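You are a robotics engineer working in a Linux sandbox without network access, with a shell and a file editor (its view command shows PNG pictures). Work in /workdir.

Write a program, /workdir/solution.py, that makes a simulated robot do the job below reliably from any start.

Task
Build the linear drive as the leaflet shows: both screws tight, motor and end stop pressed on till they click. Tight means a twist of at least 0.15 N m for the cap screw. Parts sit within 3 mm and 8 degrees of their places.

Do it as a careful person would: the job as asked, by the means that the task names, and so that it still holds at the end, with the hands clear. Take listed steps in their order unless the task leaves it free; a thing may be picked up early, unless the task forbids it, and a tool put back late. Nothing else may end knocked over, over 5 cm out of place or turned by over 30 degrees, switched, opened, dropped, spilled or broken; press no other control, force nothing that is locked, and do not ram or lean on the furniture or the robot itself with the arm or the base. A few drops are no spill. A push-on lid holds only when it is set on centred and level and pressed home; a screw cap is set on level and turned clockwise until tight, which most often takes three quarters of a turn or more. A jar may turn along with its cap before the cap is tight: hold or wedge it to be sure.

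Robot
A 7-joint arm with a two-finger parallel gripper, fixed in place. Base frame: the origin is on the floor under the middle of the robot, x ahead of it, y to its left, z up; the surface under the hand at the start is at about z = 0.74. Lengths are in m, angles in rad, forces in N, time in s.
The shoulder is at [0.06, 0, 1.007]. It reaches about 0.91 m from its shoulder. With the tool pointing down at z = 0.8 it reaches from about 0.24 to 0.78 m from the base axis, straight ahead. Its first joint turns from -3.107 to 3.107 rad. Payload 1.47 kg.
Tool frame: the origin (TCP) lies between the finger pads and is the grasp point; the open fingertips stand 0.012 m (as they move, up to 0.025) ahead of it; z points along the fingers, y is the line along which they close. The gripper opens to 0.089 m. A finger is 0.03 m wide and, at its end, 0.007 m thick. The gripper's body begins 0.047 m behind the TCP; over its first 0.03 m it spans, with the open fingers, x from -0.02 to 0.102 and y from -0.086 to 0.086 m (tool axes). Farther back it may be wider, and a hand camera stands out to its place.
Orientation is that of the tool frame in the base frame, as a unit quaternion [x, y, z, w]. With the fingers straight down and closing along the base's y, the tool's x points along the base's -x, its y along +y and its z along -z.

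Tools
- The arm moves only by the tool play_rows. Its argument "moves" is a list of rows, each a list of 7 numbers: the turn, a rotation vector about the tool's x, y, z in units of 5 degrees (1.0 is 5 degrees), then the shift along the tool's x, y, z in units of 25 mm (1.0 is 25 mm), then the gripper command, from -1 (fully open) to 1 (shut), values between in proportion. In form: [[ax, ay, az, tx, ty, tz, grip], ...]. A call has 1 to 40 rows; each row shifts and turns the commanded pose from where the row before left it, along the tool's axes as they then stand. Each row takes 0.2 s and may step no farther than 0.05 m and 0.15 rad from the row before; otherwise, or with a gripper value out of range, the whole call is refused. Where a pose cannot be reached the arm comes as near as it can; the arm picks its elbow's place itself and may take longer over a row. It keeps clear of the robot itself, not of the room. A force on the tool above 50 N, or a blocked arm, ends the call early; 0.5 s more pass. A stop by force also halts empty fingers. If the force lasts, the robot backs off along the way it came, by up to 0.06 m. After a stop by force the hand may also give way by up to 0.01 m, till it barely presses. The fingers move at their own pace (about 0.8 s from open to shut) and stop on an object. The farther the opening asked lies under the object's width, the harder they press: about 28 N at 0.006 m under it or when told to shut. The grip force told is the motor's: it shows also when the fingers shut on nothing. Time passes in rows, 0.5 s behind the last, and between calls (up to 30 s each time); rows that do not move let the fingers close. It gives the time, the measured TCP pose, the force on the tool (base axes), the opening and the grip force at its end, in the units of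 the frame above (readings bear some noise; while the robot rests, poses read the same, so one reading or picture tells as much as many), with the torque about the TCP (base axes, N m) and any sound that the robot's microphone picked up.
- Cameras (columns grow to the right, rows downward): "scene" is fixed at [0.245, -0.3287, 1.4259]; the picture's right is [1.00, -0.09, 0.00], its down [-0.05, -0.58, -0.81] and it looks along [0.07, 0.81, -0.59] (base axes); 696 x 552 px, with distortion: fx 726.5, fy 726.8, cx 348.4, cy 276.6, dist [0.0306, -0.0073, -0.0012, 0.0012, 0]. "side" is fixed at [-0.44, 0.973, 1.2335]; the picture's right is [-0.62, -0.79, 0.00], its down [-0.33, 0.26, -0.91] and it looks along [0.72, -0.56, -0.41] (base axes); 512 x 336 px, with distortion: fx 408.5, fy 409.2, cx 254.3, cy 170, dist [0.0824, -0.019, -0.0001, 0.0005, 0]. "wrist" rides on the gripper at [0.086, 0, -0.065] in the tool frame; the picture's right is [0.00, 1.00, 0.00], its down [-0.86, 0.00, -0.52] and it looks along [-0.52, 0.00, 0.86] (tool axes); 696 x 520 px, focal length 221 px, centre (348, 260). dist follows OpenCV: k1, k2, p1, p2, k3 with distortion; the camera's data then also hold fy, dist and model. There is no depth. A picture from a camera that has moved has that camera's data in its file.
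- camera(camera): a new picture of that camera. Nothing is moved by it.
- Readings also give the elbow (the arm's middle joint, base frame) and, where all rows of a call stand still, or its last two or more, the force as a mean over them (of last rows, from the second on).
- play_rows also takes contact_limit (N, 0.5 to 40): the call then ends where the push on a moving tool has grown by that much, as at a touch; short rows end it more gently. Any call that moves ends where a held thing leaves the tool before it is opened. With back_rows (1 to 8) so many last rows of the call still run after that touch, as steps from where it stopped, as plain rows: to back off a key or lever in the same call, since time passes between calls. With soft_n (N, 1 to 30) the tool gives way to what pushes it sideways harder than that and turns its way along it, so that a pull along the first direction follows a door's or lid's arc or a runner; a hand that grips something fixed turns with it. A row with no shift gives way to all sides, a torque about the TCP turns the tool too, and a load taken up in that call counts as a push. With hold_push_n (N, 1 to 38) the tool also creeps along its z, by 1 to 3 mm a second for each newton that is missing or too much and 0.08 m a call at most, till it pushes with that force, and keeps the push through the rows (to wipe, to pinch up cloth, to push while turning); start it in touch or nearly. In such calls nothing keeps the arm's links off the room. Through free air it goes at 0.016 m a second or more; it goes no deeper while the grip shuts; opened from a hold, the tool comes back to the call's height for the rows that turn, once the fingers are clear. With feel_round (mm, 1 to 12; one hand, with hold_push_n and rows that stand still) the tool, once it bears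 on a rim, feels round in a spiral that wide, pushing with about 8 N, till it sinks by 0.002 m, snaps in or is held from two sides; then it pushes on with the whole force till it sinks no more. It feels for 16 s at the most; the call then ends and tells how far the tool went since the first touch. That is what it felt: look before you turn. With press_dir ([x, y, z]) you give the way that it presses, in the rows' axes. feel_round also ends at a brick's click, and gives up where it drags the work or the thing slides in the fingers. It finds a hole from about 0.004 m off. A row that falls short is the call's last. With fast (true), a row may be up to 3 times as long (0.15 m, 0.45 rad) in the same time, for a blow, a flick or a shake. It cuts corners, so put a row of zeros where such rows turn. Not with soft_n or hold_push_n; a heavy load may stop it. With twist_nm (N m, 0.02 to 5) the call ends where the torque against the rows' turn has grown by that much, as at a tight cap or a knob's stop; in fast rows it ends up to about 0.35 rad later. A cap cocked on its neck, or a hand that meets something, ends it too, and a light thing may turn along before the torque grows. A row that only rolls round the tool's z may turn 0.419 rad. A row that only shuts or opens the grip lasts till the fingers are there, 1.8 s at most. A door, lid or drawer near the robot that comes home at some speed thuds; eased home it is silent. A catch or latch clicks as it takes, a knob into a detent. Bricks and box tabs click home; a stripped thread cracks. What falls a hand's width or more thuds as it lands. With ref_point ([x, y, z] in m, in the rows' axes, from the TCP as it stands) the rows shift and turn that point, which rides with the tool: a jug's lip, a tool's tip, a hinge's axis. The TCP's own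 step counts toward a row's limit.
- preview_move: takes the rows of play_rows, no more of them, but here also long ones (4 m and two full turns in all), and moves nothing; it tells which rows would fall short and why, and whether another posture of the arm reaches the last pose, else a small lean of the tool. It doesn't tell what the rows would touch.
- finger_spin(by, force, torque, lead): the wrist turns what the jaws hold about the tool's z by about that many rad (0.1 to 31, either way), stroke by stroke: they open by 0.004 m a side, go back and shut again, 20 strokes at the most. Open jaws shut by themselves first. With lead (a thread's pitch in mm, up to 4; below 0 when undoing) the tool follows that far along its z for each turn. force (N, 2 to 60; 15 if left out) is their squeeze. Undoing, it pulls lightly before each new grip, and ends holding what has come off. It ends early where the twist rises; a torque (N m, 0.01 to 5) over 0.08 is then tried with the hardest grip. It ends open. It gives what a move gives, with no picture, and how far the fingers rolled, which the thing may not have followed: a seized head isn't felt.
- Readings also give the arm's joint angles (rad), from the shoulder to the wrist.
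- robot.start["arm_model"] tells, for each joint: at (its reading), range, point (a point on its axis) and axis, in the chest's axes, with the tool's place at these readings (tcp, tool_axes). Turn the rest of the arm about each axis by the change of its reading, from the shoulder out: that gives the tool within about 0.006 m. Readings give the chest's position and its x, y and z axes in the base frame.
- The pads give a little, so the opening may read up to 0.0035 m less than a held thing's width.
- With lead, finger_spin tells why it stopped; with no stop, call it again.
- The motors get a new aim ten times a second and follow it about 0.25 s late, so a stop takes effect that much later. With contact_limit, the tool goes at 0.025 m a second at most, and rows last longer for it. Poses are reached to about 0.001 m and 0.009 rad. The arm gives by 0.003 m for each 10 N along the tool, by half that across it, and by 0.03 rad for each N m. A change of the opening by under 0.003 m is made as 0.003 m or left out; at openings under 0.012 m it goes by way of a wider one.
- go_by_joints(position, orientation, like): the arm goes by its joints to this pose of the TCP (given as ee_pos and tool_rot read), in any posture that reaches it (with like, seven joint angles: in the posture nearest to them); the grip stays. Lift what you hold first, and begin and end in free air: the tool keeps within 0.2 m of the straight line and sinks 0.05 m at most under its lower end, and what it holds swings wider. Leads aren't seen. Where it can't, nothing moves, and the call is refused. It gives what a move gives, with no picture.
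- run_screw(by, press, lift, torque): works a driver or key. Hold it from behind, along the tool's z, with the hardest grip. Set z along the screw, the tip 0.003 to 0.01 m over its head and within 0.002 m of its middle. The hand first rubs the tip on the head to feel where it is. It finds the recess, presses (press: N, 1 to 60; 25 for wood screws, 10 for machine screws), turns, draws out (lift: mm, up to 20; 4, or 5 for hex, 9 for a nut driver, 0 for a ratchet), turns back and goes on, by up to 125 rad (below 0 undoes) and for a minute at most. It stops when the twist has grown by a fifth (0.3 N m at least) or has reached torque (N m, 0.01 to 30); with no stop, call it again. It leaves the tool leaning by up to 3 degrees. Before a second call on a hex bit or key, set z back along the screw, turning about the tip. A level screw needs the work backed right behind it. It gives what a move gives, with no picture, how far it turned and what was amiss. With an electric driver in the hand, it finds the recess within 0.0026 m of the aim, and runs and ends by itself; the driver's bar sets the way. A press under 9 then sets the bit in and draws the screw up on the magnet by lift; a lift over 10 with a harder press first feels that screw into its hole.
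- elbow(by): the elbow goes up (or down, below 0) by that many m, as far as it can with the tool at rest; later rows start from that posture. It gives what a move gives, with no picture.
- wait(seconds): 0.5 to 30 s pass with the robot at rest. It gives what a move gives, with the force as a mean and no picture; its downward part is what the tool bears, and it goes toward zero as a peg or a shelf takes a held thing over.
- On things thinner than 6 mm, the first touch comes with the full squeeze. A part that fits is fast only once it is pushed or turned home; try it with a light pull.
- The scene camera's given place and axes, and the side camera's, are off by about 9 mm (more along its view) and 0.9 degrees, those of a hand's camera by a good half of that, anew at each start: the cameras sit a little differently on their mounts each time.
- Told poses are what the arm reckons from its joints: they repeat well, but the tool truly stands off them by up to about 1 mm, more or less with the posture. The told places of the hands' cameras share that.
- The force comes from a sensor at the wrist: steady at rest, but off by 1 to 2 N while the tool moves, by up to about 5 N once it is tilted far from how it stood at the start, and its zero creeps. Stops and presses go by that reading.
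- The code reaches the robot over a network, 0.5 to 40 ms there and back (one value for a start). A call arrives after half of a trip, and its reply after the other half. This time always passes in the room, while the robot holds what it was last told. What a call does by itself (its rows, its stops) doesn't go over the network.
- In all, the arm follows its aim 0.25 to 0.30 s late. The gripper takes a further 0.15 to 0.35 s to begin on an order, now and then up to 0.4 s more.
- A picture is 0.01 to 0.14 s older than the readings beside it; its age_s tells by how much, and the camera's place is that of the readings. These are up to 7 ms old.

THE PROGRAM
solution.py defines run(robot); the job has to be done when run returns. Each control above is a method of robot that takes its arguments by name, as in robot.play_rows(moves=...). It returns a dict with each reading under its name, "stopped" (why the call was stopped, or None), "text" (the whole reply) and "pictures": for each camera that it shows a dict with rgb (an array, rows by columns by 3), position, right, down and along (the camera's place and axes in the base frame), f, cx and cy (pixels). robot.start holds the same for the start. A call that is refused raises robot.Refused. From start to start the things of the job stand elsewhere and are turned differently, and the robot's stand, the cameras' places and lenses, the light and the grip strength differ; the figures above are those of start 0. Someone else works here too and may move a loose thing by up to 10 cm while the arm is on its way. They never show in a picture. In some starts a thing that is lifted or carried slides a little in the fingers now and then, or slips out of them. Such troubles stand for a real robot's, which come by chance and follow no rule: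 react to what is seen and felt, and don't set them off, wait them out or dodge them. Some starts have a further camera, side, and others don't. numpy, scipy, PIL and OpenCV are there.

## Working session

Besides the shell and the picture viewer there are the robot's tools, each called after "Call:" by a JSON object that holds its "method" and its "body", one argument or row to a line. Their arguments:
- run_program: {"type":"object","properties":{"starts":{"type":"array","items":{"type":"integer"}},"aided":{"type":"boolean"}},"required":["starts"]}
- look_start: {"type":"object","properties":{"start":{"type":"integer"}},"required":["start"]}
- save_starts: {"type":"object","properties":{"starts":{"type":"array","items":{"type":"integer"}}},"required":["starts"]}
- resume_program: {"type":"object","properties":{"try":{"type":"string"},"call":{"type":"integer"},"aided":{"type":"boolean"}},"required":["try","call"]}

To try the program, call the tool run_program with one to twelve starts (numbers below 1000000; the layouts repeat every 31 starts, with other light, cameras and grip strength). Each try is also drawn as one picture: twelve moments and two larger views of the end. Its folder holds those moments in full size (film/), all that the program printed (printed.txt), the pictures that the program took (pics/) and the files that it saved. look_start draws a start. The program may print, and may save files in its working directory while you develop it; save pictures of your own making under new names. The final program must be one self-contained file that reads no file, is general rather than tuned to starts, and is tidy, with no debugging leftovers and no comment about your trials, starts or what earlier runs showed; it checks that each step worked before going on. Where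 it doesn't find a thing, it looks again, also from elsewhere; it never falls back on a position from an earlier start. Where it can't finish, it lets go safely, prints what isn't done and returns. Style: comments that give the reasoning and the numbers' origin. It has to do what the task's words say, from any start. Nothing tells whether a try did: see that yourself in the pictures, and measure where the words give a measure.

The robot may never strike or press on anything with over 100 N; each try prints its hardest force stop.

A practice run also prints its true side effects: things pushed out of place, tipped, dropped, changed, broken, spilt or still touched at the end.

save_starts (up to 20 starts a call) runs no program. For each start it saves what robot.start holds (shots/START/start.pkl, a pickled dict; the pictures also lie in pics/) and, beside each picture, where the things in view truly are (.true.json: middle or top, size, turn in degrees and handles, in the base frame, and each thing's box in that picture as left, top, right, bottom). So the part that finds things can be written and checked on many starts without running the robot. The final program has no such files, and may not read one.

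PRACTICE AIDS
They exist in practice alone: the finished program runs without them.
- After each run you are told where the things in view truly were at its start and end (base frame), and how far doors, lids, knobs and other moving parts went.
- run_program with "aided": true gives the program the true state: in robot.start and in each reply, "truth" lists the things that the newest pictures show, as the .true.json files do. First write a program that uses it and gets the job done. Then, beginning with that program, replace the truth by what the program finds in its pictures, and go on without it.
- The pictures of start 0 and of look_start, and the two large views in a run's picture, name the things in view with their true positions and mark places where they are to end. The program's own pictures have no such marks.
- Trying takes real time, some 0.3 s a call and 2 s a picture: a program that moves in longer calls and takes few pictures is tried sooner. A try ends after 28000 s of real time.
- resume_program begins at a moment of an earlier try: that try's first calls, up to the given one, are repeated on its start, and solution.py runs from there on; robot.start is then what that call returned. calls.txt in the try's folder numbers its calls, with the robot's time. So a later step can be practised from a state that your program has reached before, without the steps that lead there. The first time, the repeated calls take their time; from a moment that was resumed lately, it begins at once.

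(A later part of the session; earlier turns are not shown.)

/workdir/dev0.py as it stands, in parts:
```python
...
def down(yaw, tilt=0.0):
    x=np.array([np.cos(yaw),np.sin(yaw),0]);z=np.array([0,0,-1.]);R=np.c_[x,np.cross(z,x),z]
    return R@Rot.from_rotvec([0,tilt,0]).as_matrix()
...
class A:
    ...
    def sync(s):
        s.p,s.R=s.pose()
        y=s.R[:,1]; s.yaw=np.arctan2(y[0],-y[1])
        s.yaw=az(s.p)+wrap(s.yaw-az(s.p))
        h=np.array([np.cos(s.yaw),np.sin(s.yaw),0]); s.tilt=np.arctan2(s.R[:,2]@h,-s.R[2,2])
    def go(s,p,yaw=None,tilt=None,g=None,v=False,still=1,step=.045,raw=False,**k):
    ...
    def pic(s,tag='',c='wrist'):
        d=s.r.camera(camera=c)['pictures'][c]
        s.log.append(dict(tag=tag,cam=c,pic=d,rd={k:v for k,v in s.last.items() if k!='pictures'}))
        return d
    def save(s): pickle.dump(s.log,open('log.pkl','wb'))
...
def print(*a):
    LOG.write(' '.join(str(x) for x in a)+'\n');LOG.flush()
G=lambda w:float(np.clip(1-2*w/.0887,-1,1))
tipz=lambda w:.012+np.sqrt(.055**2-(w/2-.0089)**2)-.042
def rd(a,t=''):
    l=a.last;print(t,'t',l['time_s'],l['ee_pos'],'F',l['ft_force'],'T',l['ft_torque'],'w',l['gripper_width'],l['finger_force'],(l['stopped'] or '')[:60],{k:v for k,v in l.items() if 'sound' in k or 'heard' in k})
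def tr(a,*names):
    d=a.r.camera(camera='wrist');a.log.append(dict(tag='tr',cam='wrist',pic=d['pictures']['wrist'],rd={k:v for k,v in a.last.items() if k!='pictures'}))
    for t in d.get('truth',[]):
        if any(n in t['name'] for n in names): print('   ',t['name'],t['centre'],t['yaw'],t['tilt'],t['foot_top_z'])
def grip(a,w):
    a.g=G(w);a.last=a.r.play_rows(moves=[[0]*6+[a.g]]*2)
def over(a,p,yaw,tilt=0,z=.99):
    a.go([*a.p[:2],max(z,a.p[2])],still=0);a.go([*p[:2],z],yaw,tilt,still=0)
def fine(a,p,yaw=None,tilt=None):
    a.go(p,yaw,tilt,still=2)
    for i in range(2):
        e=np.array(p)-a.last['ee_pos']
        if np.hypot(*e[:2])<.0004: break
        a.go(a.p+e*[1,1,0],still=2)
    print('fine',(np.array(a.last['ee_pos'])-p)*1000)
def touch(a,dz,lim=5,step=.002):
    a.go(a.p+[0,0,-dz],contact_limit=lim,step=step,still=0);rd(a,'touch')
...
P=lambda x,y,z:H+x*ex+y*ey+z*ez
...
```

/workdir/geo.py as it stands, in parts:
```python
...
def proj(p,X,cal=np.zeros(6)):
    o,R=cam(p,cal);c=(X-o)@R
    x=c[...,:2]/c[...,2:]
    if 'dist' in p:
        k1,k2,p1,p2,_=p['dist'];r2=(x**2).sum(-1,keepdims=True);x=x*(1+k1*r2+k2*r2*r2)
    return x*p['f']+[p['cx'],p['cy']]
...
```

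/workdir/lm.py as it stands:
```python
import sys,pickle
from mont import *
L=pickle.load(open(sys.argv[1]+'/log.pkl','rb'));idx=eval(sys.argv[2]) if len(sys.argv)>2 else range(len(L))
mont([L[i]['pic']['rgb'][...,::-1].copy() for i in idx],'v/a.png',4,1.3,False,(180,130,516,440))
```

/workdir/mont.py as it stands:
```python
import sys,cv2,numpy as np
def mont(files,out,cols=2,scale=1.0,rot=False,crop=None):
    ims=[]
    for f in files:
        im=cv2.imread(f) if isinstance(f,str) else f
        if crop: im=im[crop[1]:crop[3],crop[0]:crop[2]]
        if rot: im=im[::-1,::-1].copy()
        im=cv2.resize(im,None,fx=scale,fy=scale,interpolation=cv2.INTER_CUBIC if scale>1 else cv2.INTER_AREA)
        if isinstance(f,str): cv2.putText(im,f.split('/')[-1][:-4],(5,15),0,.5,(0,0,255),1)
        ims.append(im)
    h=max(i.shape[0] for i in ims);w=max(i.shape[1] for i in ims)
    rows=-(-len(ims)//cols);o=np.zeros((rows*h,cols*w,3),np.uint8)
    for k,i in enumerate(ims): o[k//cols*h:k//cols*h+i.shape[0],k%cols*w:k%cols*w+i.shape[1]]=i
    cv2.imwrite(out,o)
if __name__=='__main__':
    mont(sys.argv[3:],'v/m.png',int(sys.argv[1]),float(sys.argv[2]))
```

```bash
cd /workdir; cut -c1-330 runs/009_start0/log.txt | grep -v -e chest -e elbow -e ^ft_ -e ^grip -e ^finger; python3 -c "
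from geo import *
from mont import mont
LL=pickle.load(open('runs/009_start0/log.pkl','rb'))
ims=[]
for k,l in enumerate(LL):
    R=Rot.from_quat(l['rd']['tool_rot']).as_matrix();p=np.array(l['rd']['ee_pos'])
    U,V=np.meshgrid(np.arange(-.12,.12,1/2000),np.arange(-.22,.05,1/2000))
    uv=proj(l['pic'],p+U[...,None]*R[:,0 if k==0 else 1]+V[...,None]*R[:,2]).astype(np.float32)
    im=cv2.remap(l['pic']['rgb'][...,::-1].copy(),uv[...,0],uv[...,1],cv2.INTER_CUBIC)
    for x in range(0,480,40):
        for y in range(0,540,40): cv2.drawMarker(im,(x,y),(0,0,255),0,16 if (x,y)==(240,440) else 5)
    ims.append(im)
mont(ims,'v/a.png',4)"
```

```text
gbj t 3.0 [0.2767, 0.027, 1.068] F [-0.4, 0.1, -0.5] T [-0.04, -0.04, 0.03] w 0.0403 0.2  {}
gbj t 5.2 [0.2763, 0.0281, 1.0674] F [-0.1, 0.2, -0.8] T [-0.08, 0.0, 0.01] w 0.0403 0.1  {}
time_s: 13.3
ee_pos: [0.1479, 0.4315, 0.8999]
tool_rot: [0.924, 0.384, -0.001, 0.001]
joint angles: [1.169, -0.01, 0.199, 2.257, 0.003, 0.899, 0.579]
go 3 [ 1.21 -0.17 11.8 ] [-0.0077 -0.0049  0.0019] stopped in row 5: the force on the tool passed its limit at 50 N (the readings are from after the stop); the commanded pose is now the measured one [1.286, 0.365, 0.134, 2.14, -0.08, 0.651, 0.688] [0.1, 0.0, -0.5]
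 t 15.8 [0.1355, 0.4874, 0.7868] F [0.1, 0.0, -0.5] T [0.0, 0.02, 0.01] w 0.0 0.1 stopped in row 5: the force on the tool passed its limit at  {}
go 19 [ 0.91 -0.37 26.  ] [0.0068 0.0017 0.    ] stopped in row 8: the force on the tool changed by as much as was asked; the commanded pose now lies on the row's line, as far along as the tool got [1.279, 0.384, 0.136, 2.152, -0.075, 0.611, 0.681] [0.0, 0.4, -0.3]
3 t 17.8 [0.1352, 0.4872, 0.776] F [0.0, 0.4, -0.3] T [-0.05, -0.01, 0.01] w 0.0 22.8 stopped in row 8: the force on the tool changed by as much a {}
 t 18.8 [0.1352, 0.4871, 0.776] F [0.1, 0.0, -0.1] T [-0.02, 0.01, 0.01] w 0.0 22.3  {}
go 13 [-0.19  0.33 26.  ] [-0.0077 -0.0017  0.    ] stopped in row 3: the force on the tool changed by as much as was asked; the commanded pose now lies on the row's line, as far along as the tool got [1.288, 0.389, 0.133, 2.14, -0.087, 0.627, 0.696] [0.0, -0.4, 0.9]
8 t 21.1 [0.1341, 0.4879, 0.776] F [0.0, -0.4, 0.9] T [-0.04, 0.01, 0.02] w 0.0 22.8 stopped in row 3: the force on the tool changed by as much a {}
 t 22.1 [0.134, 0.488, 0.776] F [0.0, 0.1, -0.2] T [-0.02, 0.01, 0.01] w 0.0 22.5  {}
go 13 [ 0.01  1.63 26.1 ] [0.0049 0.0009 0.    ] stopped in row 7: the force on the tool changed by as much as was asked; the commanded pose now lies on the row's line, as far along as the tool got [1.278, 0.389, 0.141, 2.143, -0.079, 0.616, 0.684] [-0.6, -0.4, 0.5]
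20 t 25.3 [0.1343, 0.4892, 0.7761] F [-0.6, -0.4, 0.5] T [-0.02, -0.03, 0.01] w 0.0 22.4 stopped in row 7: the force on the tool changed by as much a {}
 t 26.3 [0.1344, 0.4877, 0.776] F [-0.2, 0.2, -0.2] T [-0.02, -0.02, 0.01] w 0.0 22.8  {}
go 1 [-0.09 -1.67  1.1 ] [ 0.006   0.0026 -0.    ] None [1.276, 0.38, 0.141, 2.157, -0.077, 0.607, 0.684] [-0.1, 0.9, 2.2]
go 1 [ 0.11  0.13 10.1 ] [ 0.0041  0.0018 -0.    ] None [1.276, 0.387, 0.141, 2.147, -0.079, 0.614, 0.686] [-0.9, -5.1, 18.4]
0.766 t 28.6 [0.1344, 0.4877, 0.7761] F [-0.9, -5.1, 18.4] T [-0.17, 0.06, 0.02] w 0.0 22.0  {}
go 1 [ 1.81  8.03 12.1 ] [ 0.0096  0.0131 -0.    ] None [1.283, 0.401, 0.136, 2.128, -0.091, 0.606, 0.696] [0.3, 0.7, 33.9]
0.764 t 29.7 [0.1361, 0.4956, 0.7761] F [0.3, 0.7, 33.9] T [-0.31, 0.2, 0.0] w 0.0 21.4  {}
go 1 [ 1.91  8.63 13.5 ] [ 0.0139  0.0105 -0.0025] stopped in row 3: the force on the tool passed its limit at 55 N (the readings are from after the stop); the commanded pose is now the measured one [1.279, 0.396, 0.14, 2.138, -0.096, 0.588, 0.7] [0.2, -1.0, 2.1]
0.763 t 30.7 [0.1362, 0.4962, 0.7765] F [0.2, -1.0, 2.1] T [-0.02, 0.08, 0.01] w 0.0 23.0 stopped in row 3: the force on the tool passed its limit at  {}
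go 1 [ 1.81  8.43 14.6 ] [0.0166 0.0141 0.0029] None [1.285, 0.391, 0.134, 2.152, -0.106, 0.569, 0.71] [1.1, 3.5, 21.6]
0.762 t 31.8 [0.1361, 0.496, 0.7766] F [1.1, 3.5, 21.6] T [-0.16, 0.14, -0.01] w 0.0 22.2  {}
go 1 [ 1.51  8.33 16.6 ] [0.0113 0.0129 0.0005] None [1.295, 0.389, 0.127, 2.157, -0.124, 0.56, 0.731] [3.1, 3.7, 47.2]
0.76 t 32.9 [0.1358, 0.4959, 0.7766] F [3.1, 3.7, 47.2] T [-0.36, 0.41, 0.01] w 0.0 22.0  {}
go 1 [ 1.31  9.43 18.9 ] [0.015  0.0015 0.0006] stopped in row 2: the force on the tool passed its limit at 75 N (the readings are from after the stop); the commanded pose is now the measured one [1.288, 0.387, 0.134, 2.157, -0.126, 0.557, 0.731] [0.6, -0.5, 3.7]
0.758 t 33.7 [0.1356, 0.497, 0.7769] F [0.6, -0.5, 3.7] T [-0.1, -0.05, 0.03] w 0.0 22.7 stopped in row 2: the force on the tool passed its limit at  {}
go 1 [ 1.11  9.23 20.9 ] [0.0175 0.0097 0.    ] None [1.292, 0.384, 0.133, 2.166, -0.136, 0.541, 0.74] [0.1, -1.8, 36.3]
0.756 t 34.9 [0.1354, 0.4968, 0.7769] F [0.1, -1.8, 36.3] T [-0.48, 0.3, 0.0] w 0.0 21.8  {}
go 1 [0.71 8.93 7.1 ] [0.0098 0.0185 0.0008] None [1.307, 0.379, 0.119, 2.178, -0.159, 0.525, 0.766] [0.7, 8.9, 39.6]
time_s: 38.5
ee_pos: [0.1325, 0.4831, 0.7769]
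tool_rot: [0.923, 0.384, 0.027, -0.005]
mean force: [0.27, 2.51, 18.74]
joint angles: [1.309, 0.356, 0.122, 2.204, -0.159, 0.552, 0.768]
joints allow a turn about the tool's z of: [2.967, -4.363]
stops so far: 3, the hardest at 75 N
 t 39.5 [0.1325, 0.4831, 0.7769] F [0.6, 2.5, 14.2] T [-0.12, 0.18, 0.0] w 0.0 21.4  {}
 t 40.4 [0.1312, 0.4765, 0.7921] F [0.2, 0.3, -0.4] T [-0.06, 0.03, 0.0] w 0.0 22.3  {}
{'stopped': None, 'text': "would fall short: row 1 (row 1: the arm would meet the robot's body; short by 0.18 m and 0.0 rad; another posture of the arm reaches the last pose)", 'would fall short': "row 1 (row 1: the arm would meet the robot's body; short by 0.18 m and 0.0 rad; another posture of the arm reaches the last pose)", 
```

View /workdir/v/a.png

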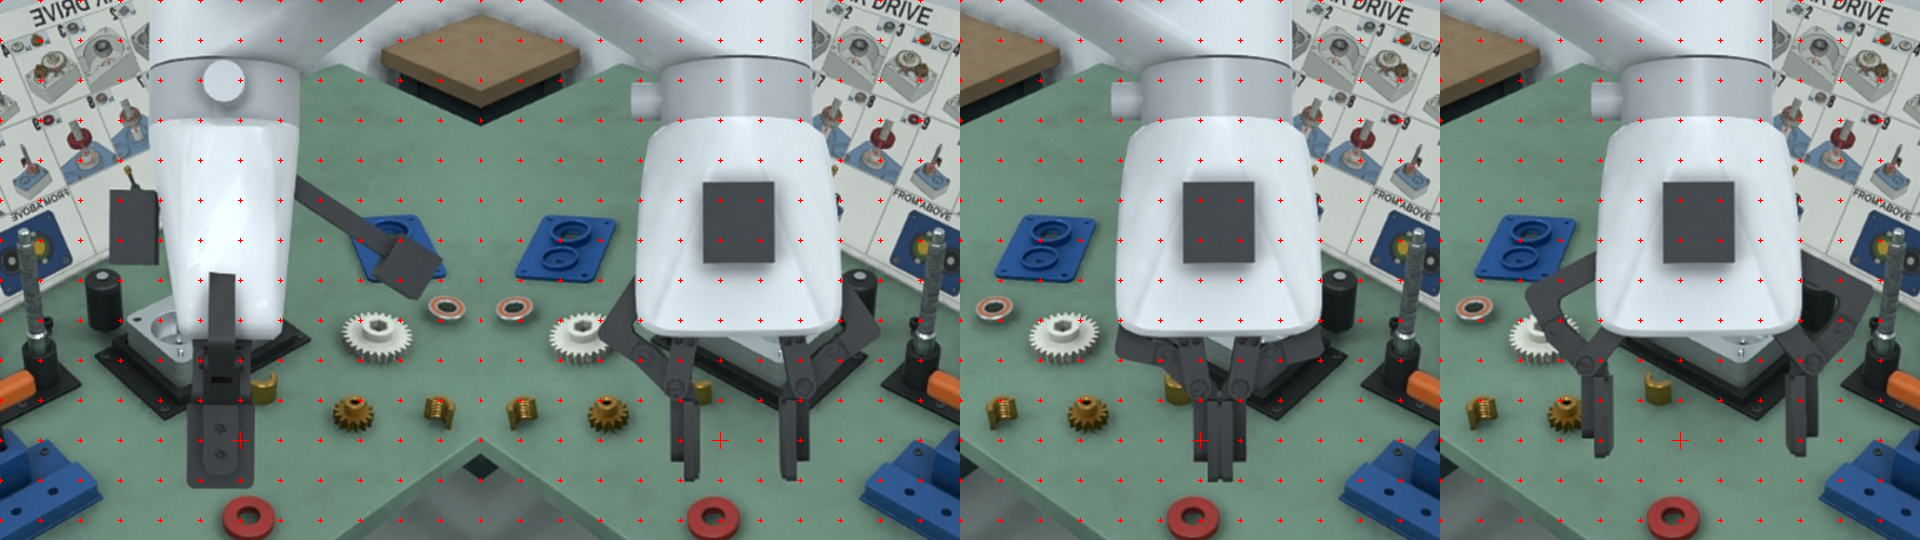

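```bash
cd /workdir
cat >> dev0.py <<'E'
def tcp_for(c,zc,yaw,tilt,w,d):
    """TCP so that the lowest pad corner is at height zc and d from the part's axis c (toward the low side)"""
    R=down(yaw,tilt);h=np.array([np.cos(yaw),np.sin(yaw),0]);s=1 if tilt<=0 else -1
    return np.array([c[0],c[1],zc])+s*d*h-R@[s*.015,0,tipz(w)]
def tpick(a,c,zc,w,yaw,tilt,d,z=.99,sq=.007):
    a.g=G(w+.012);p=tcp_for(c,zc,yaw,tilt,w,d);over(a,p,yaw,tilt,z);fine(a,p+[0,0,.025]);a.go(a.p-[0,0,.025],contact_limit=4,still=1);rd(a,'at');grip(a,w-sq);rd(a,'gripped');a.go(a.p+[0,0,.04],still=2);rd(a,'lifted')
E
cat > solution.py <<'E'
import sys; sys.path.insert(0,'/workdir')
from dev0 import *
def run(robot):
    a=A(robot);r=np.radians
    grip(a,.03);a.go(a.p+[0,0,.07]);tr(a,'spindle','housing')
    cy=-1.792;c=np.array([.1298,.69605])+.0327*np.array([np.cos(cy),np.sin(cy)])
    phi=r(15)
    tpick(a,c,.7465,.045,cy+phi,r(-18),.008);tr(a,'cover')
    p=tcp_for(P(.0327,0,0),.7865+.0065,ya+phi,r(-18),.045,.008)
    a.go([*a.p[:2],1.0]);tr(a,'cover');fine(a,p+[0,0,.16],ya+phi);tr(a,'cover');a.pic('s','scene')
    a.go(a.p-[0,0,.13],contact_limit=4,step=.005);rd(a);tr(a,'cover');a.pic('s','scene');touch(a,.035,8);tr(a,'cover','housing')
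    a.save()
E
```

```text
(no output)
```

Call:
{"method": "resume_program", "body": {
  "try": "runs/008_start0",
  "call": 72,
  "aided": true
}}

```text
start 0: the program ran to its end; ended at 134 s after 23 calls; force stops 0; side effects: none; picture: runs/010_start0/film.png
truly, at the start (base frame, m): small black ball bearing middle [0.001, 0.637, 0.745], turned -68.0 degrees; white gear wheel middle [0.156, 0.513, 0.751], turned -1.0 degrees; brass pinion middle [0.182, 0.39, 0.752], turned -76.0 degrees; short threaded spindle middle [0.495, 0.41, 0.835], turned -45.0 degrees; blue housing cover middle [0.13, 0.697, 0.748], turned -103.0 degrees; large orange ball bearing middle [0.077, 0.569, 0.746], turned -134.0 degrees; red buffer ring middle [0.274, 0.251, 0.745], turned 35.0 degrees; bronze half nut middle [0.097, 0.397, 0.753], turned 125.0 degrees; bronze half nut middle [0.269, 0.409, 0.753], turned -129.0 degrees; green nut carriage middle [0.576, 0.434, 0.757], turned -151.0 degrees; cap screw middle [0.384, 0.613, 0.75], turned 138.0 degrees; cap screw middle [0.509, 0.488, 0.75], turned -147.0 degrees; yellow end stop middle [0.641, 0.4, 0.749], turned -142.0 degrees; black motor middle [0.448, 0.499, 0.778], turned 179.0 degrees; gear housing middle [0.339, 0.481, 0.77], turned -45.0 degrees; tee handled hex key middle [0.495, 0.276, 0.798], turned -45.0 degrees
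truly, at the end (base frame, m): white gear wheel middle [0.325, 0.495, 0.773], turned -41.0 degrees; brass pinion middle [0.363, 0.457, 0.774], turned -45.0 degrees; short threaded spindle middle [0.327, 0.495, 0.842], turned -41.0 degrees; blue housing cover middle [0.129, 0.697, 0.748], turned -103.0 degrees; large orange ball bearing middle [0.077, 0.569, 0.746], turned -134.0 degrees; red buffer ring middle [0.274, 0.251, 0.745], turned 35.0 degrees; bronze half nut middle [0.097, 0.397, 0.753], turned 125.0 degrees; bronze half nut middle [0.269, 0.409, 0.753], turned -129.0 degrees; green nut carriage middle [0.576, 0.434, 0.757], turned -151.0 degrees; cap screw middle [0.384, 0.613, 0.75], turned 138.0 degrees; cap screw middle [0.509, 0.488, 0.75], turned -147.0 degrees; yellow end stop middle [0.641, 0.4, 0.749], turned -142.0 degrees; black motor middle [0.448, 0.499, 0.778], turned 179.0 degrees; gear housing middle [0.34, 0.48, 0.77], turned -45.0 degrees; tee handled hex key middle [0.495, 0.276, 0.798], turned -45.0 degrees; leaflet middle [0.533, 0.717, 0.873], turned -52.0 degrees
```

```bash
cd /workdir; cut -c1-250 runs/010_start0/log.txt; python3 lm.py runs/010_start0 "[0,1,2,3]"
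```

```text
go 2 [-0.4 -0.5 -4.8] [ 0.0018 -0.      0.    ] None [0.607, 0.347, 0.565, 1.606, -0.195, 1.244, -2.787] [0.4, -0.4, -0.2]
    short threaded spindle [0.327, 0.495, 0.842] -41.0 1 [0.751, 0.932]
    blue housing cover [0.13, 0.697, 0.748] -103.0 0 [0.74, 0.756]
    gear housing [0.34, 0.48, 0.77] -45.0 0 [0.745, 0.795]
fine [-0.4633 -0.1157  0.9127]
at t 116.5 [0.1224, 0.6635, 0.7741] F [0.3, 0.0, -0.4] T [0.01, 0.03, 0.01] w 0.0573 0.1  {}
gripped t 118.3 [0.1227, 0.6633, 0.774] F [0.4, -0.2, 0.0] T [0.01, 0.03, 0.01] w 0.045 26.8  {}
go 1 [ 0.01 -0.65 -0.19] [-0.0018  0.0017  0.0022] stopped in row 2: the held thing left the tool; the commanded pose is now the measured one [1.578, 0.654, -0.122, 1.689, 0.241, 0.503, 2.829] [0.1, -0.1, -0.3]
lifted t 119.1 [0.1226, 0.6627, 0.8131] F [0.1, -0.1, -0.3] T [0.0, 0.0, -0.01] w 0.0344 0.0 stopped in row 2: the held thing left the tool; the commande {}
    blue housing cover [0.129, 0.697, 0.748] -103.0 0 [0.74, 0.756]
    blue housing cover [0.129, 0.697, 0.748] -103.0 0 [0.74, 0.756]
fine [ 0.3207  0.0883 -0.9873]
    blue housing cover [0.129, 0.697, 0.748] -103.0 0 [0.74, 0.756]
 t 129.6 [0.3624, 0.4574, 0.8489] F [0.3, -0.2, -0.3] T [0.03, 0.05, 0.0] w 0.0384 0.1  {}
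    blue housing cover [0.129, 0.697, 0.748] -103.0 0 [0.74, 0.756]
go 18 [-1.58  0.59 -2.39] [-0.003  -0.0008 -0.0008] None [1.018, 0.501, -0.15, 1.84, 0.482, 0.922, 1.087] [0.0, 0.0, -0.3]
touch t 133.8 [0.3617, 0.4575, 0.8124] F [0.0, 0.0, -0.3] T [0.0, 0.01, -0.01] w 0.0384 0.1  {}
    blue housing cover [0.129, 0.697, 0.748] -103.0 0 [0.74, 0.756]
    gear housing [0.34, 0.48, 0.77] -45.0 0 [0.745, 0.795]
```

View /workdir/v/a.png

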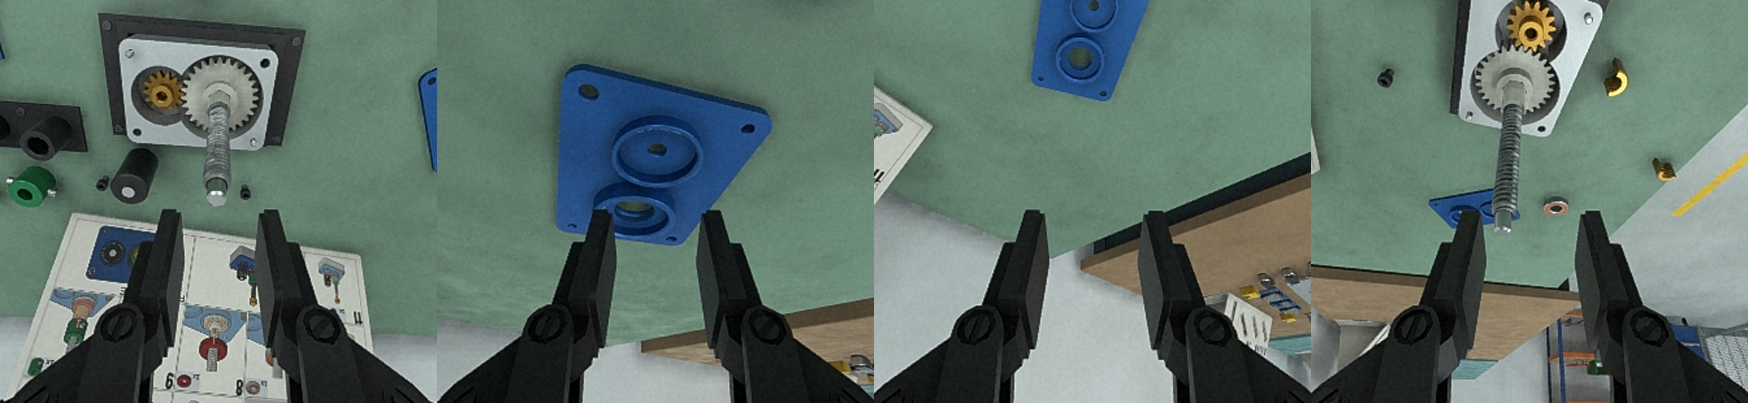

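```bash
cd /workdir; cat > solution.py <<'E'
import sys; sys.path.insert(0,'/workdir')
from dev0 import *
def run(robot):
    a=A(robot);r=np.radians
    cy=-1.792;C=np.array([.1298,.69605]);u=np.array([np.cos(cy),np.sin(cy)]);v=np.array([-u[1],u[0]])
    for nm,q,z in (('small',C+.0327*u+.021*v,.756),('plate',C+.0327*u+.036*v,.75),('big',C-.02*u+.025*v,.76)):
        a.g=1;over(a,q,cy+r(15),0,.82 if nm!='small' else 1);a.go([*q,z+.0243+.004],still=2);touch(a,.014,3,.001)
    for nm,x,w,zc,phi,t,d in (('small vert',.0327,.045,.7455,15,0,.015),('small 12',.0327,.045,.7455,15,-12,.005),('big 36',-.02,.054,.7458,15,-36,.005),('big vert',-.02,.054,.7458,15,0,.015)):
        print(nm);tpick(a,C+x*u,zc,w,cy+r(phi),r(t),d,.83);tr(a,'cover');a.last=robot.wait(seconds=5);tr(a,'cover');rd(a);touch(a,.041,4,.003);grip(a,w+.012);tr(a,'cover')
    a.save()
E
```

```text
(no output)
```

Call:
{"method": "run_program", "body": {
  "starts": [0],
  "aided": true
}}

```text
start 0: the program ran to its end; ended at 110 s after 66 calls; force stops 0; side effects: none; picture: runs/011_start0/film.png
truly, at the start (base frame, m): small black ball bearing middle [0.001, 0.637, 0.745], turned -68.0 degrees; white gear wheel middle [0.156, 0.513, 0.751], turned -1.0 degrees; brass pinion middle [0.182, 0.39, 0.752], turned -76.0 degrees; short threaded spindle middle [0.495, 0.41, 0.835], turned -45.0 degrees; blue housing cover middle [0.13, 0.697, 0.748], turned -103.0 degrees; large orange ball bearing middle [0.077, 0.569, 0.746], turned -134.0 degrees; red buffer ring middle [0.274, 0.251, 0.745], turned 35.0 degrees; bronze half nut middle [0.097, 0.397, 0.753], turned 125.0 degrees; bronze half nut middle [0.269, 0.409, 0.753], turned -129.0 degrees; green nut carriage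 middle [0.576, 0.434, 0.757], turned -151.0 degrees; cap screw middle [0.384, 0.613, 0.75], turned 138.0 degrees; cap screw middle [0.509, 0.488, 0.75], turned -147.0 degrees; yellow end stop middle [0.641, 0.4, 0.749], turned -142.0 degrees; black motor middle [0.448, 0.499, 0.778], turned 179.0 degrees; gear housing middle [0.339, 0.481, 0.77], turned -45.0 degrees; tee handled hex key middle [0.495, 0.276, 0.798], turned -45.0 degrees
truly, at the end (base frame, m): small black ball bearing middle [0.001, 0.637, 0.745], turned -68.0 degrees; white gear wheel middle [0.156, 0.513, 0.751], turned -1.0 degrees; brass pinion middle [0.182, 0.39, 0.752], turned -76.0 degrees; short threaded spindle middle [0.495, 0.41, 0.835], turned -45.0 degrees; blue housing cover middle [0.13, 0.697, 0.748], turned -101.0 degrees; large orange ball bearing middle [0.077, 0.569, 0.746], turned -134.0 degrees; red buffer ring middle [0.274, 0.251, 0.745], turned 35.0 degrees; bronze half nut middle [0.097, 0.397, 0.753], turned 125.0 degrees; bronze half nut middle [0.269, 0.409, 0.753], turned -129.0 degrees; green nut carriage middle [0.576, 0.434, 0.757], turned -151.0 degrees; cap screw middle [0.384, 0.613, 0.75], turned 138.0 degrees; cap screw middle [0.509, 0.488, 0.75], turned -147.0 degrees; yellow end stop middle [0.641, 0.4, 0.749], turned -142.0 degrees; black motor middle [0.448, 0.499, 0.778], turned 179.0 degrees; gear housing middle [0.339, 0.481, 0.77], turned -45.0 degrees; leaflet middle [0.533, 0.717, 0.873], turned -52.0 degrees
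```

```bash
cd /workdir; grep -v -e ^go -e ^fine runs/011_start0/log.txt | cut -c1-130
```

```text
touch t 14.8 [0.1436, 0.6595, 0.7761] F [-0.4, -0.2, 0.4] T [-0.03, -0.05, 0.01] w 0.0 20.0 stopped in row 14: the force on the to
touch t 22.1 [0.1576, 0.6565, 0.7692] F [-0.4, 0.3, 0.4] T [-0.04, -0.06, 0.0] w 0.0 20.0 stopped in row 13: the force on the tool
touch t 28.2 [0.1589, 0.7097, 0.7801] F [-0.1, -0.5, 1.0] T [-0.01, -0.01, 0.0] w 0.0 20.2 stopped in row 13: the force on the too
small vert
at t 32.9 [0.1224, 0.6644, 0.7688] F [0.2, 0.0, -0.1] T [0.0, 0.02, 0.01] w 0.0567 0.0  {}
gripped t 34.8 [0.1224, 0.6643, 0.7689] F [0.5, 0.0, 0.1] T [0.02, 0.14, -0.03] w 0.045 27.5  {}
lifted t 35.9 [0.1224, 0.6642, 0.8077] F [0.2, -0.1, -2.8] T [-0.04, 0.04, 0.0] w 0.045 27.5  {}
    blue housing cover [0.13, 0.696, 0.786] -103.0 2 [0.776, 0.796]
    blue housing cover [0.13, 0.697, 0.786] -103.0 2 [0.776, 0.796]
 t 41.4 [0.1224, 0.6644, 0.808] F [-0.1, -0.1, -2.4] T [-0.05, -0.01, 0.0] w 0.045 27.7  {}
touch t 45.2 [0.1229, 0.6644, 0.769] F [-0.2, -0.2, -1.8] T [0.0, 0.01, 0.03] w 0.045 27.9 stopped in row 14: the force on the too
    blue housing cover [0.13, 0.697, 0.748] -103.0 0 [0.74, 0.756]
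small 12
at t 53.9 [0.1234, 0.669, 0.7713] F [-0.4, 0.0, 0.0] T [-0.02, -0.06, 0.0] w 0.0577 0.0  {}
gripped t 55.7 [0.1232, 0.669, 0.7713] F [-0.8, 0.0, 0.1] T [-0.02, -0.13, 0.01] w 0.045 27.5  {}
lifted t 56.8 [0.123, 0.6689, 0.8111] F [-0.1, 0.2, -2.1] T [-0.08, 0.0, 0.0] w 0.045 27.8  {}
    blue housing cover [0.131, 0.697, 0.785] -103.0 5 [0.771, 0.8]
    blue housing cover [0.131, 0.697, 0.785] -103.0 5 [0.771, 0.8]
 t 62.4 [0.123, 0.669, 0.8111] F [0.0, -0.1, -2.1] T [-0.05, 0.02, 0.0] w 0.045 27.2  {}
touch t 66.1 [0.1237, 0.6695, 0.7714] F [-0.1, 0.4, -0.2] T [-0.04, 0.05, 0.0] w 0.045 27.0 stopped in row 14: the force on the to
    blue housing cover [0.131, 0.698, 0.748] -103.0 0 [0.74, 0.756]
big 36
at t 75.1 [0.1352, 0.7102, 0.7731] F [-0.3, -0.1, 0.4] T [-0.04, -0.05, -0.03] w 0.0663 0.2  {}
gripped t 77.4 [0.1352, 0.7104, 0.772] F [-0.8, 0.0, 0.0] T [-0.04, -0.11, -0.03] w 0.0521 16.5  {}
lifted t 78.6 [0.1349, 0.71, 0.8122] F [-0.5, 0.0, -2.1] T [0.02, -0.06, -0.04] w 0.0521 16.4  {}
    blue housing cover [0.131, 0.7, 0.78] -103.0 24 [0.742, 0.819]
    blue housing cover [0.13, 0.701, 0.781] -103.0 24 [0.742, 0.819]
 t 84.1 [0.1348, 0.7103, 0.8126] F [-0.3, 0.0, -2.1] T [0.02, -0.04, -0.03] w 0.0521 16.8  {}
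touch t 87.5 [0.1355, 0.7106, 0.7726] F [-0.1, -0.3, 0.4] T [-0.04, 0.1, 0.02] w 0.0521 16.7  {}
    blue housing cover [0.131, 0.698, 0.748] -102.0 0 [0.74, 0.756]
big vert
at t 96.7 [0.1341, 0.7164, 0.7648] F [0.2, 0.0, -0.5] T [0.01, 0.02, 0.0] w 0.0663 0.0  {}
gripped t 98.2 [0.1341, 0.7169, 0.7671] F [-0.1, 1.0, 2.2] T [0.09, -0.13, -0.03] w 0.0521 19.5  {}
lifted t 99.5 [0.1337, 0.7162, 0.8047] F [0.1, 0.3, -2.2] T [-0.01, 0.01, 0.0] w 0.0521 19.0  {}
    blue housing cover [0.13, 0.697, 0.786] -101.0 0 [0.777, 0.794]
    blue housing cover [0.13, 0.697, 0.785] -101.0 0 [0.777, 0.794]
 t 105.1 [0.1338, 0.7161, 0.8047] F [0.4, 0.1, -2.3] T [0.02, 0.04, 0.01] w 0.0521 18.9  {}
touch t 108.8 [0.1342, 0.7163, 0.7673] F [0.1, 0.0, -1.7] T [0.06, 0.02, -0.01] w 0.0521 19.2 stopped in row 14: the force on the 
    blue housing cover [0.13, 0.697, 0.748] -101.0 0 [0.74, 0.756]
```

```bash
cd /workdir
cat > solution.py <<'E'
import sys; sys.path.insert(0,'/workdir')
from dev0 import *
def run(robot):
    a=A(robot);r=np.radians
    grip(a,.03);a.go(a.p+[0,0,.07]);a.sync()
    cy=-1.792;c=np.array([.1298,.69605])+.0327*np.array([np.cos(cy),np.sin(cy)])
    phi=r(35)
    tpick(a,c,.7455,.045,cy+phi,0,.015,sq=.02);tr(a,'cover')
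    p=tcp_for(P(.0327,0,0)+[.0005,-.0003,0],.7865+.0055,ya+phi,r(-2),.045,.015)
    a.go([*a.p[:2],1.0]);fine(a,p+[0,0,.16],ya+phi,r(-2));tr(a,'cover');a.pic('s','scene')
    a.go(a.p-[0,0,.14],contact_limit=4,step=.005);rd(a);tr(a,'cover');a.pic('s','scene');touch(a,.025,8);tr(a,'cover','housing')
    a.save()
E
```

```text
(no output)
```

Call:
{"method": "resume_program", "body": {
  "try": "runs/008_start0",
  "call": 72,
  "aided": true
}}

```text
start 0: the program ran to its end; ended at 134 s after 22 calls; force stops 0; side effects: drive cover is still touched; picture: runs/012_start0/film.png
truly, at the start (base frame, m): small black ball bearing middle [0.001, 0.637, 0.745], turned -68.0 degrees; white gear wheel middle [0.156, 0.513, 0.751], turned -1.0 degrees; brass pinion middle [0.182, 0.39, 0.752], turned -76.0 degrees; short threaded spindle middle [0.495, 0.41, 0.835], turned -45.0 degrees; blue housing cover middle [0.13, 0.697, 0.748], turned -103.0 degrees; large orange ball bearing middle [0.077, 0.569, 0.746], turned -134.0 degrees; red buffer ring middle [0.274, 0.251, 0.745], turned 35.0 degrees; bronze half nut middle [0.097, 0.397, 0.753], turned 125.0 degrees; bronze half nut middle [0.269, 0.409, 0.753], turned -129.0 degrees; green nut carriage middle [0.576, 0.434, 0.757], turned -151.0 degrees; cap screw middle [0.384, 0.613, 0.75], turned 138.0 degrees; cap screw middle [0.509, 0.488, 0.75], turned -147.0 degrees; yellow end stop middle [0.641, 0.4, 0.749], turned -142.0 degrees; black motor middle [0.448, 0.499, 0.778], turned 179.0 degrees; gear housing middle [0.339, 0.481, 0.77], turned -45.0 degrees; tee handled hex key middle [0.495, 0.276, 0.798], turned -45.0 degrees
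truly, at the end (base frame, m): white gear wheel middle [0.325, 0.495, 0.773], turned -41.0 degrees; brass pinion middle [0.363, 0.457, 0.774], turned -45.0 degrees; short threaded spindle middle [0.327, 0.495, 0.842], turned -41.0 degrees; blue housing cover middle [0.34, 0.481, 0.795], turned -45.0 degrees; large orange ball bearing middle [0.077, 0.569, 0.746], turned -134.0 degrees; red buffer ring middle [0.274, 0.251, 0.745], turned 35.0 degrees; bronze half nut middle [0.097, 0.397, 0.753], turned 125.0 degrees; bronze half nut middle [0.269, 0.409, 0.753], turned -129.0 degrees; green nut carriage middle [0.576, 0.434, 0.757], turned -151.0 degrees; cap screw middle [0.384, 0.613, 0.75], turned 138.0 degrees; cap screw middle [0.509, 0.488, 0.75], turned -147.0 degrees; yellow end stop middle [0.641, 0.4, 0.749], turned -142.0 degrees; black motor middle [0.448, 0.499, 0.778], turned 179.0 degrees; gear housing middle [0.34, 0.481, 0.77], turned -45.0 degrees; tee handled hex key middle [0.495, 0.276, 0.798], turned -45.0 degrees; leaflet middle [0.533, 0.717, 0.873], turned -52.0 degrees
```

```bash
cd /workdir; cut -c1-130 runs/012_start0/log.txt; tail -1 runs/012_start0/calls.txt; cat > lm.py <<'E'
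import sys,pickle
from mont import *
L=pickle.load(open(sys.argv[1]+'/log.pkl','rb'));idx=eval(sys.argv[2]) if len(sys.argv)>2 else range(len(L))
mont([L[i]['pic']['rgb'][...,::-1][(slice(130,440),slice(180,516)) if L[i]['cam']=='wrist' else (slice(80,390),slice(220,556))].copy() for i in idx],'v/a.png',4,1.3)
E
python3 lm.py runs/012_start0 "[0,3,4,5]"
```

```text
go 2 [-0.4 -0.5 -4.8] [ 0.0018 -0.      0.    ] None [0.607, 0.347, 0.565, 1.606, -0.195, 1.244, -2.787] [0.4, -0.4, -0.2]
fine [-0.7255  0.0532  1.308 ]
at t 115.2 [0.1219, 0.6641, 0.7695] F [0.5, -0.1, -0.3] T [0.02, 0.07, 0.0] w 0.0573 0.1  {}
gripped t 116.7 [0.1222, 0.6643, 0.7699] F [0.2, -0.4, -0.3] T [0.09, -0.09, -0.03] w 0.045 27.9  {}
lifted t 117.9 [0.1223, 0.6635, 0.8095] F [0.1, -0.1, -2.6] T [-0.04, 0.02, 0.0] w 0.045 27.5  {}
    blue housing cover [0.13, 0.696, 0.786] -103.0 3 [0.774, 0.798]
go 5 [ 0.62 -0.84  2.  ] [-0.005  -0.0039 -0.0018] None [1.522, 0.806, -0.112, 0.768, 0.087, 1.569, 2.621] [0.1, 0.1, -2.5]
fine [-0.4819  0.1651 -0.5013]
    blue housing cover [0.34, 0.481, 0.953] -46.0 2 [0.942, 0.963]
 t 131.1 [0.3636, 0.4575, 0.8356] F [-0.2, -0.1, -2.2] T [-0.04, -0.08, 0.0] w 0.045 28.6  {}
    blue housing cover [0.34, 0.481, 0.813] -46.0 2 [0.802, 0.823]
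go 13 [ 1.45 -0.5   5.9 ] [-0.0019 -0.0091 -0.0042] stopped in row 13: the force on the tool changed by as much as was asked; the 
touch t 134.4 [0.3637, 0.457, 0.8167] F [0.1, -1.0, 0.2] T [-0.04, -0.02, 0.01] w 0.045 27.9 stopped in row 13: the force on the t
    blue housing cover [0.34, 0.481, 0.795] -45.0 0 [0.787, 0.803]
    gear housing [0.34, 0.481, 0.77] -45.0 0 [0.745, 0.795]
94 134.4 s camera
```

View /workdir/v/a.png

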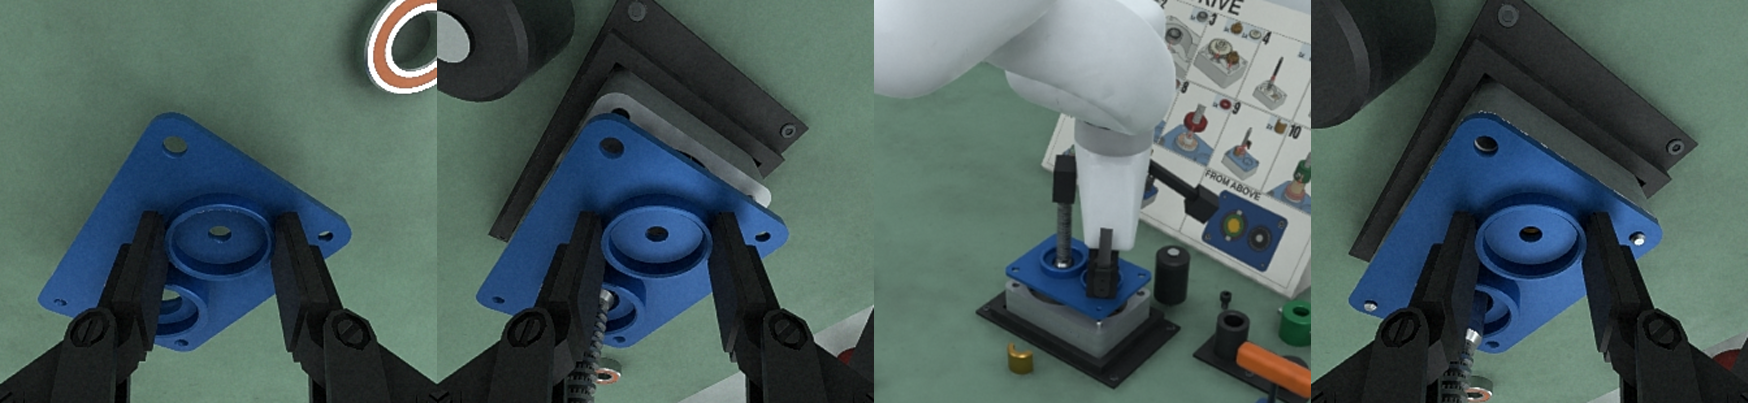

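```bash
cd /workdir; cat > solution.py <<'E'
import sys; sys.path.insert(0,'/workdir')
from dev0 import *
def run(robot):
    a=A(robot);r=np.radians
    grip(a,.055);a.go(a.p+[0,0,.17]);a.sync()
    off=np.array([.0006,0,0])
    for c,h,yaw in (((.38385,.613),P(.0573,.0369,0),ya+r(25)),((.509,.488),P(-.0573,-.0369,0),ya+r(225+35))):
        tpick(a,c,.7538,.013,r(-45) if c[0]<.4 else r(135),0,.015,sq=.02);tr(a,'screw')
        p=tcp_for(h+off,.7915+.0138,yaw,0,.013,.015)
        over(a,p,yaw);a.go(p+[0,0,.012],contact_limit=4,step=.01);fine(a,p+[0,0,.005]);tr(a,'screw');touch(a,.016,4,.001);tr(a,'screw');grip(a,.025);tr(a,'screw');a.go(a.p+[0,0,.15])
    K=P(.255,-.035,0)
    a.g=G(.035);over(a,K,ya,0);fine(a,K+[0,0,.90]);tr(a,'key');a.go(K+[0,0,.858],contact_limit=4);grip(a,0);rd(a);tr(a,'key');a.go(a.p+[0,0,.06],step=.01);rd(a);a.go(a.p+[0,0,.03]);tr(a,'key');a.pic('s','scene')
    a.save()
E
```

```text
(no output)
```

Call:
{"method": "resume_program", "body": {
  "try": "runs/012_start0",
  "call": 94,
  "aided": true
}}

```text
start 0: the program ran to its end; ended at 221 s after 56 calls; force stops 0; side effects: drive key is still touched; picture: runs/013_start0/film.png
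truly, at the start (base frame, m): small black ball bearing middle [0.001, 0.637, 0.745], turned -68.0 degrees; white gear wheel middle [0.156, 0.513, 0.751], turned -1.0 degrees; brass pinion middle [0.182, 0.39, 0.752], turned -76.0 degrees; short threaded spindle middle [0.495, 0.41, 0.835], turned -45.0 degrees; blue housing cover middle [0.13, 0.697, 0.748], turned -103.0 degrees; large orange ball bearing middle [0.077, 0.569, 0.746], turned -134.0 degrees; red buffer ring middle [0.274, 0.251, 0.745], turned 35.0 degrees; bronze half nut middle [0.097, 0.397, 0.753], turned 125.0 degrees; bronze half nut middle [0.269, 0.409, 0.753], turned -129.0 degrees; green nut carriage middle [0.576, 0.434, 0.757], turned -151.0 degrees; cap screw middle [0.384, 0.613, 0.75], turned 138.0 degrees; cap screw middle [0.509, 0.488, 0.75], turned -147.0 degrees; yellow end stop middle [0.641, 0.4, 0.749], turned -142.0 degrees; black motor middle [0.448, 0.499, 0.778], turned 179.0 degrees; gear housing middle [0.339, 0.481, 0.77], turned -45.0 degrees; tee handled hex key middle [0.495, 0.276, 0.798], turned -45.0 degrees
truly, at the end (base frame, m): white gear wheel middle [0.326, 0.495, 0.773], turned -41.0 degrees; brass pinion middle [0.363, 0.457, 0.774], turned -45.0 degrees; short threaded spindle middle [0.327, 0.496, 0.842], turned -41.0 degrees; blue housing cover middle [0.34, 0.481, 0.795], turned -45.0 degrees; large orange ball bearing middle [0.077, 0.569, 0.746], turned -134.0 degrees; red buffer ring middle [0.274, 0.251, 0.745], turned 35.0 degrees; bronze half nut middle [0.097, 0.397, 0.753], turned 125.0 degrees; bronze half nut middle [0.269, 0.409, 0.753], turned -129.0 degrees; green nut carriage middle [0.576, 0.434, 0.757], turned -151.0 degrees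; cap screw middle [0.407, 0.466, 0.797], turned 161.0 degrees; cap screw middle [0.273, 0.495, 0.797], turned -67.0 degrees; yellow end stop middle [0.641, 0.4, 0.749], turned -142.0 degrees; black motor middle [0.448, 0.499, 0.778], turned 179.0 degrees; tee handled hex key middle [0.495, 0.276, 0.888], turned -45.0 degrees; gear housing middle [0.34, 0.481, 0.77], turned -45.0 degrees
```

```bash
cd /workdir; cut -c1-130 runs/013_start0/log.txt; tail -1 runs/013_start0/calls.txt; python3 lm.py runs/013_start0 "[0,1,3,6,7,8,9,10]"
```

```text
go 5 [ -1.85 -11.2   -2.1 ] [-0.0041 -0.0048 -0.04  ] None [1.107, 1.025, -0.129, 0.422, 0.117, 1.702, 1.799] [0.0, 0.3, -1.1]
fine [-0.45   -0.4     0.5524]
at t 146.4 [0.3834, 0.6131, 0.7789] F [0.1, -0.1, -0.5] T [0.0, 0.0, 0.0] w 0.0251 0.0  {}
gripped t 148.2 [0.3833, 0.6131, 0.7789] F [0.0, 0.1, -0.6] T [-0.02, -0.01, 0.0] w 0.0133 28.7  {}
lifted t 149.3 [0.3833, 0.6133, 0.8192] F [0.0, -0.2, -1.2] T [0.03, -0.01, 0.0] w 0.0133 28.2  {}
    cap screw [0.384, 0.613, 0.791] 138.0 0 [0.78, 0.801]
    cap screw [0.509, 0.488, 0.75] -147.0 0 [0.74, 0.761]
go 4 [ -0.35  -1.3  -20.6 ] [0.0056 0.0027 0.0019] None [1.098, 1.087, -0.059, 0.361, 0.054, 1.689, 1.824] [0.2, -0.4, -0.8]
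fine [-0.4595 -0.075  -1.7476]
    cap screw [0.407, 0.465, 0.805] 161.0 0 [0.795, 0.816]
    cap screw [0.509, 0.488, 0.75] -147.0 0 [0.74, 0.761]
go 17 [0.22 0.17 6.05] [ 0.0007  0.0039 -0.0013] stopped in row 11: the force on the tool changed by as much as was asked; the com
touch t 165.3 [0.4065, 0.4657, 0.8253] F [-0.6, -0.6, 0.2] T [-0.01, -0.03, 0.0] w 0.0133 28.4 stopped in row 11: the force on the
    cap screw [0.407, 0.466, 0.797] 161.0 0 [0.786, 0.807]
    cap screw [0.509, 0.488, 0.75] -147.0 0 [0.74, 0.761]
    cap screw [0.407, 0.466, 0.797] 161.0 0 [0.786, 0.807]
    cap screw [0.509, 0.488, 0.75] -147.0 0 [0.74, 0.761]
fine [-0.1    -0.4    -0.4476]
at t 179.8 [0.5089, 0.4872, 0.7777] F [-0.1, -0.2, -0.6] T [0.02, -0.02, 0.0] w 0.0251 0.1  {}
gripped t 181.4 [0.5089, 0.4872, 0.7776] F [-0.3, -0.2, -0.7] T [0.02, -0.05, 0.0] w 0.0127 27.9  {}
lifted t 182.5 [0.509, 0.487, 0.8183] F [-0.1, 0.5, -0.5] T [-0.07, -0.02, 0.0] w 0.0127 28.3  {}
    cap screw [0.407, 0.466, 0.797] 161.0 0 [0.786, 0.807]
    cap screw [0.509, 0.488, 0.791] -147.0 0 [0.781, 0.802]
fine [-0.2405  0.275  -0.7476]
    cap screw [0.407, 0.466, 0.797] 161.0 0 [0.786, 0.807]
    cap screw [0.273, 0.495, 0.807] -67.0 1 [0.797, 0.818]
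go 17 [0.42 0.45 4.95] [-0.0043  0.007   0.0015] stopped in row 13: the force on the tool changed by as much as was asked; the com
touch t 199.2 [0.274, 0.495, 0.8242] F [-0.4, 0.3, -1.0] T [-0.07, -0.01, -0.01] w 0.0127 28.1 stopped in row 13: the force on the
    cap screw [0.407, 0.466, 0.797] 161.0 0 [0.786, 0.807]
    cap screw [0.273, 0.495, 0.797] -67.0 0 [0.786, 0.807]
    cap screw [0.407, 0.466, 0.797] 161.0 0 [0.786, 0.807]
    cap screw [0.273, 0.495, 0.797] -67.0 0 [0.786, 0.807]
fine [-0.1135  0.561   0.1   ]
    tee handled hex key [0.495, 0.276, 0.798] -45.0 0 [0.744, 0.852]
 t 218.5 [0.4941, 0.2754, 0.8578] F [-0.2, 0.0, -0.1] T [-0.04, 0.0, 0.0] w 0.018 28.4  {}
    tee handled hex key [0.495, 0.276, 0.798] -45.0 0 [0.744, 0.852]
 t 220.5 [0.4947, 0.2759, 0.9177] F [-0.1, -0.2, -1.1] T [0.03, -0.02, 0.0] w 0.018 27.7  {}
    tee handled hex key [0.495, 0.276, 0.888] -45.0 0 [0.834, 0.942]
150 221.5 s camera
```

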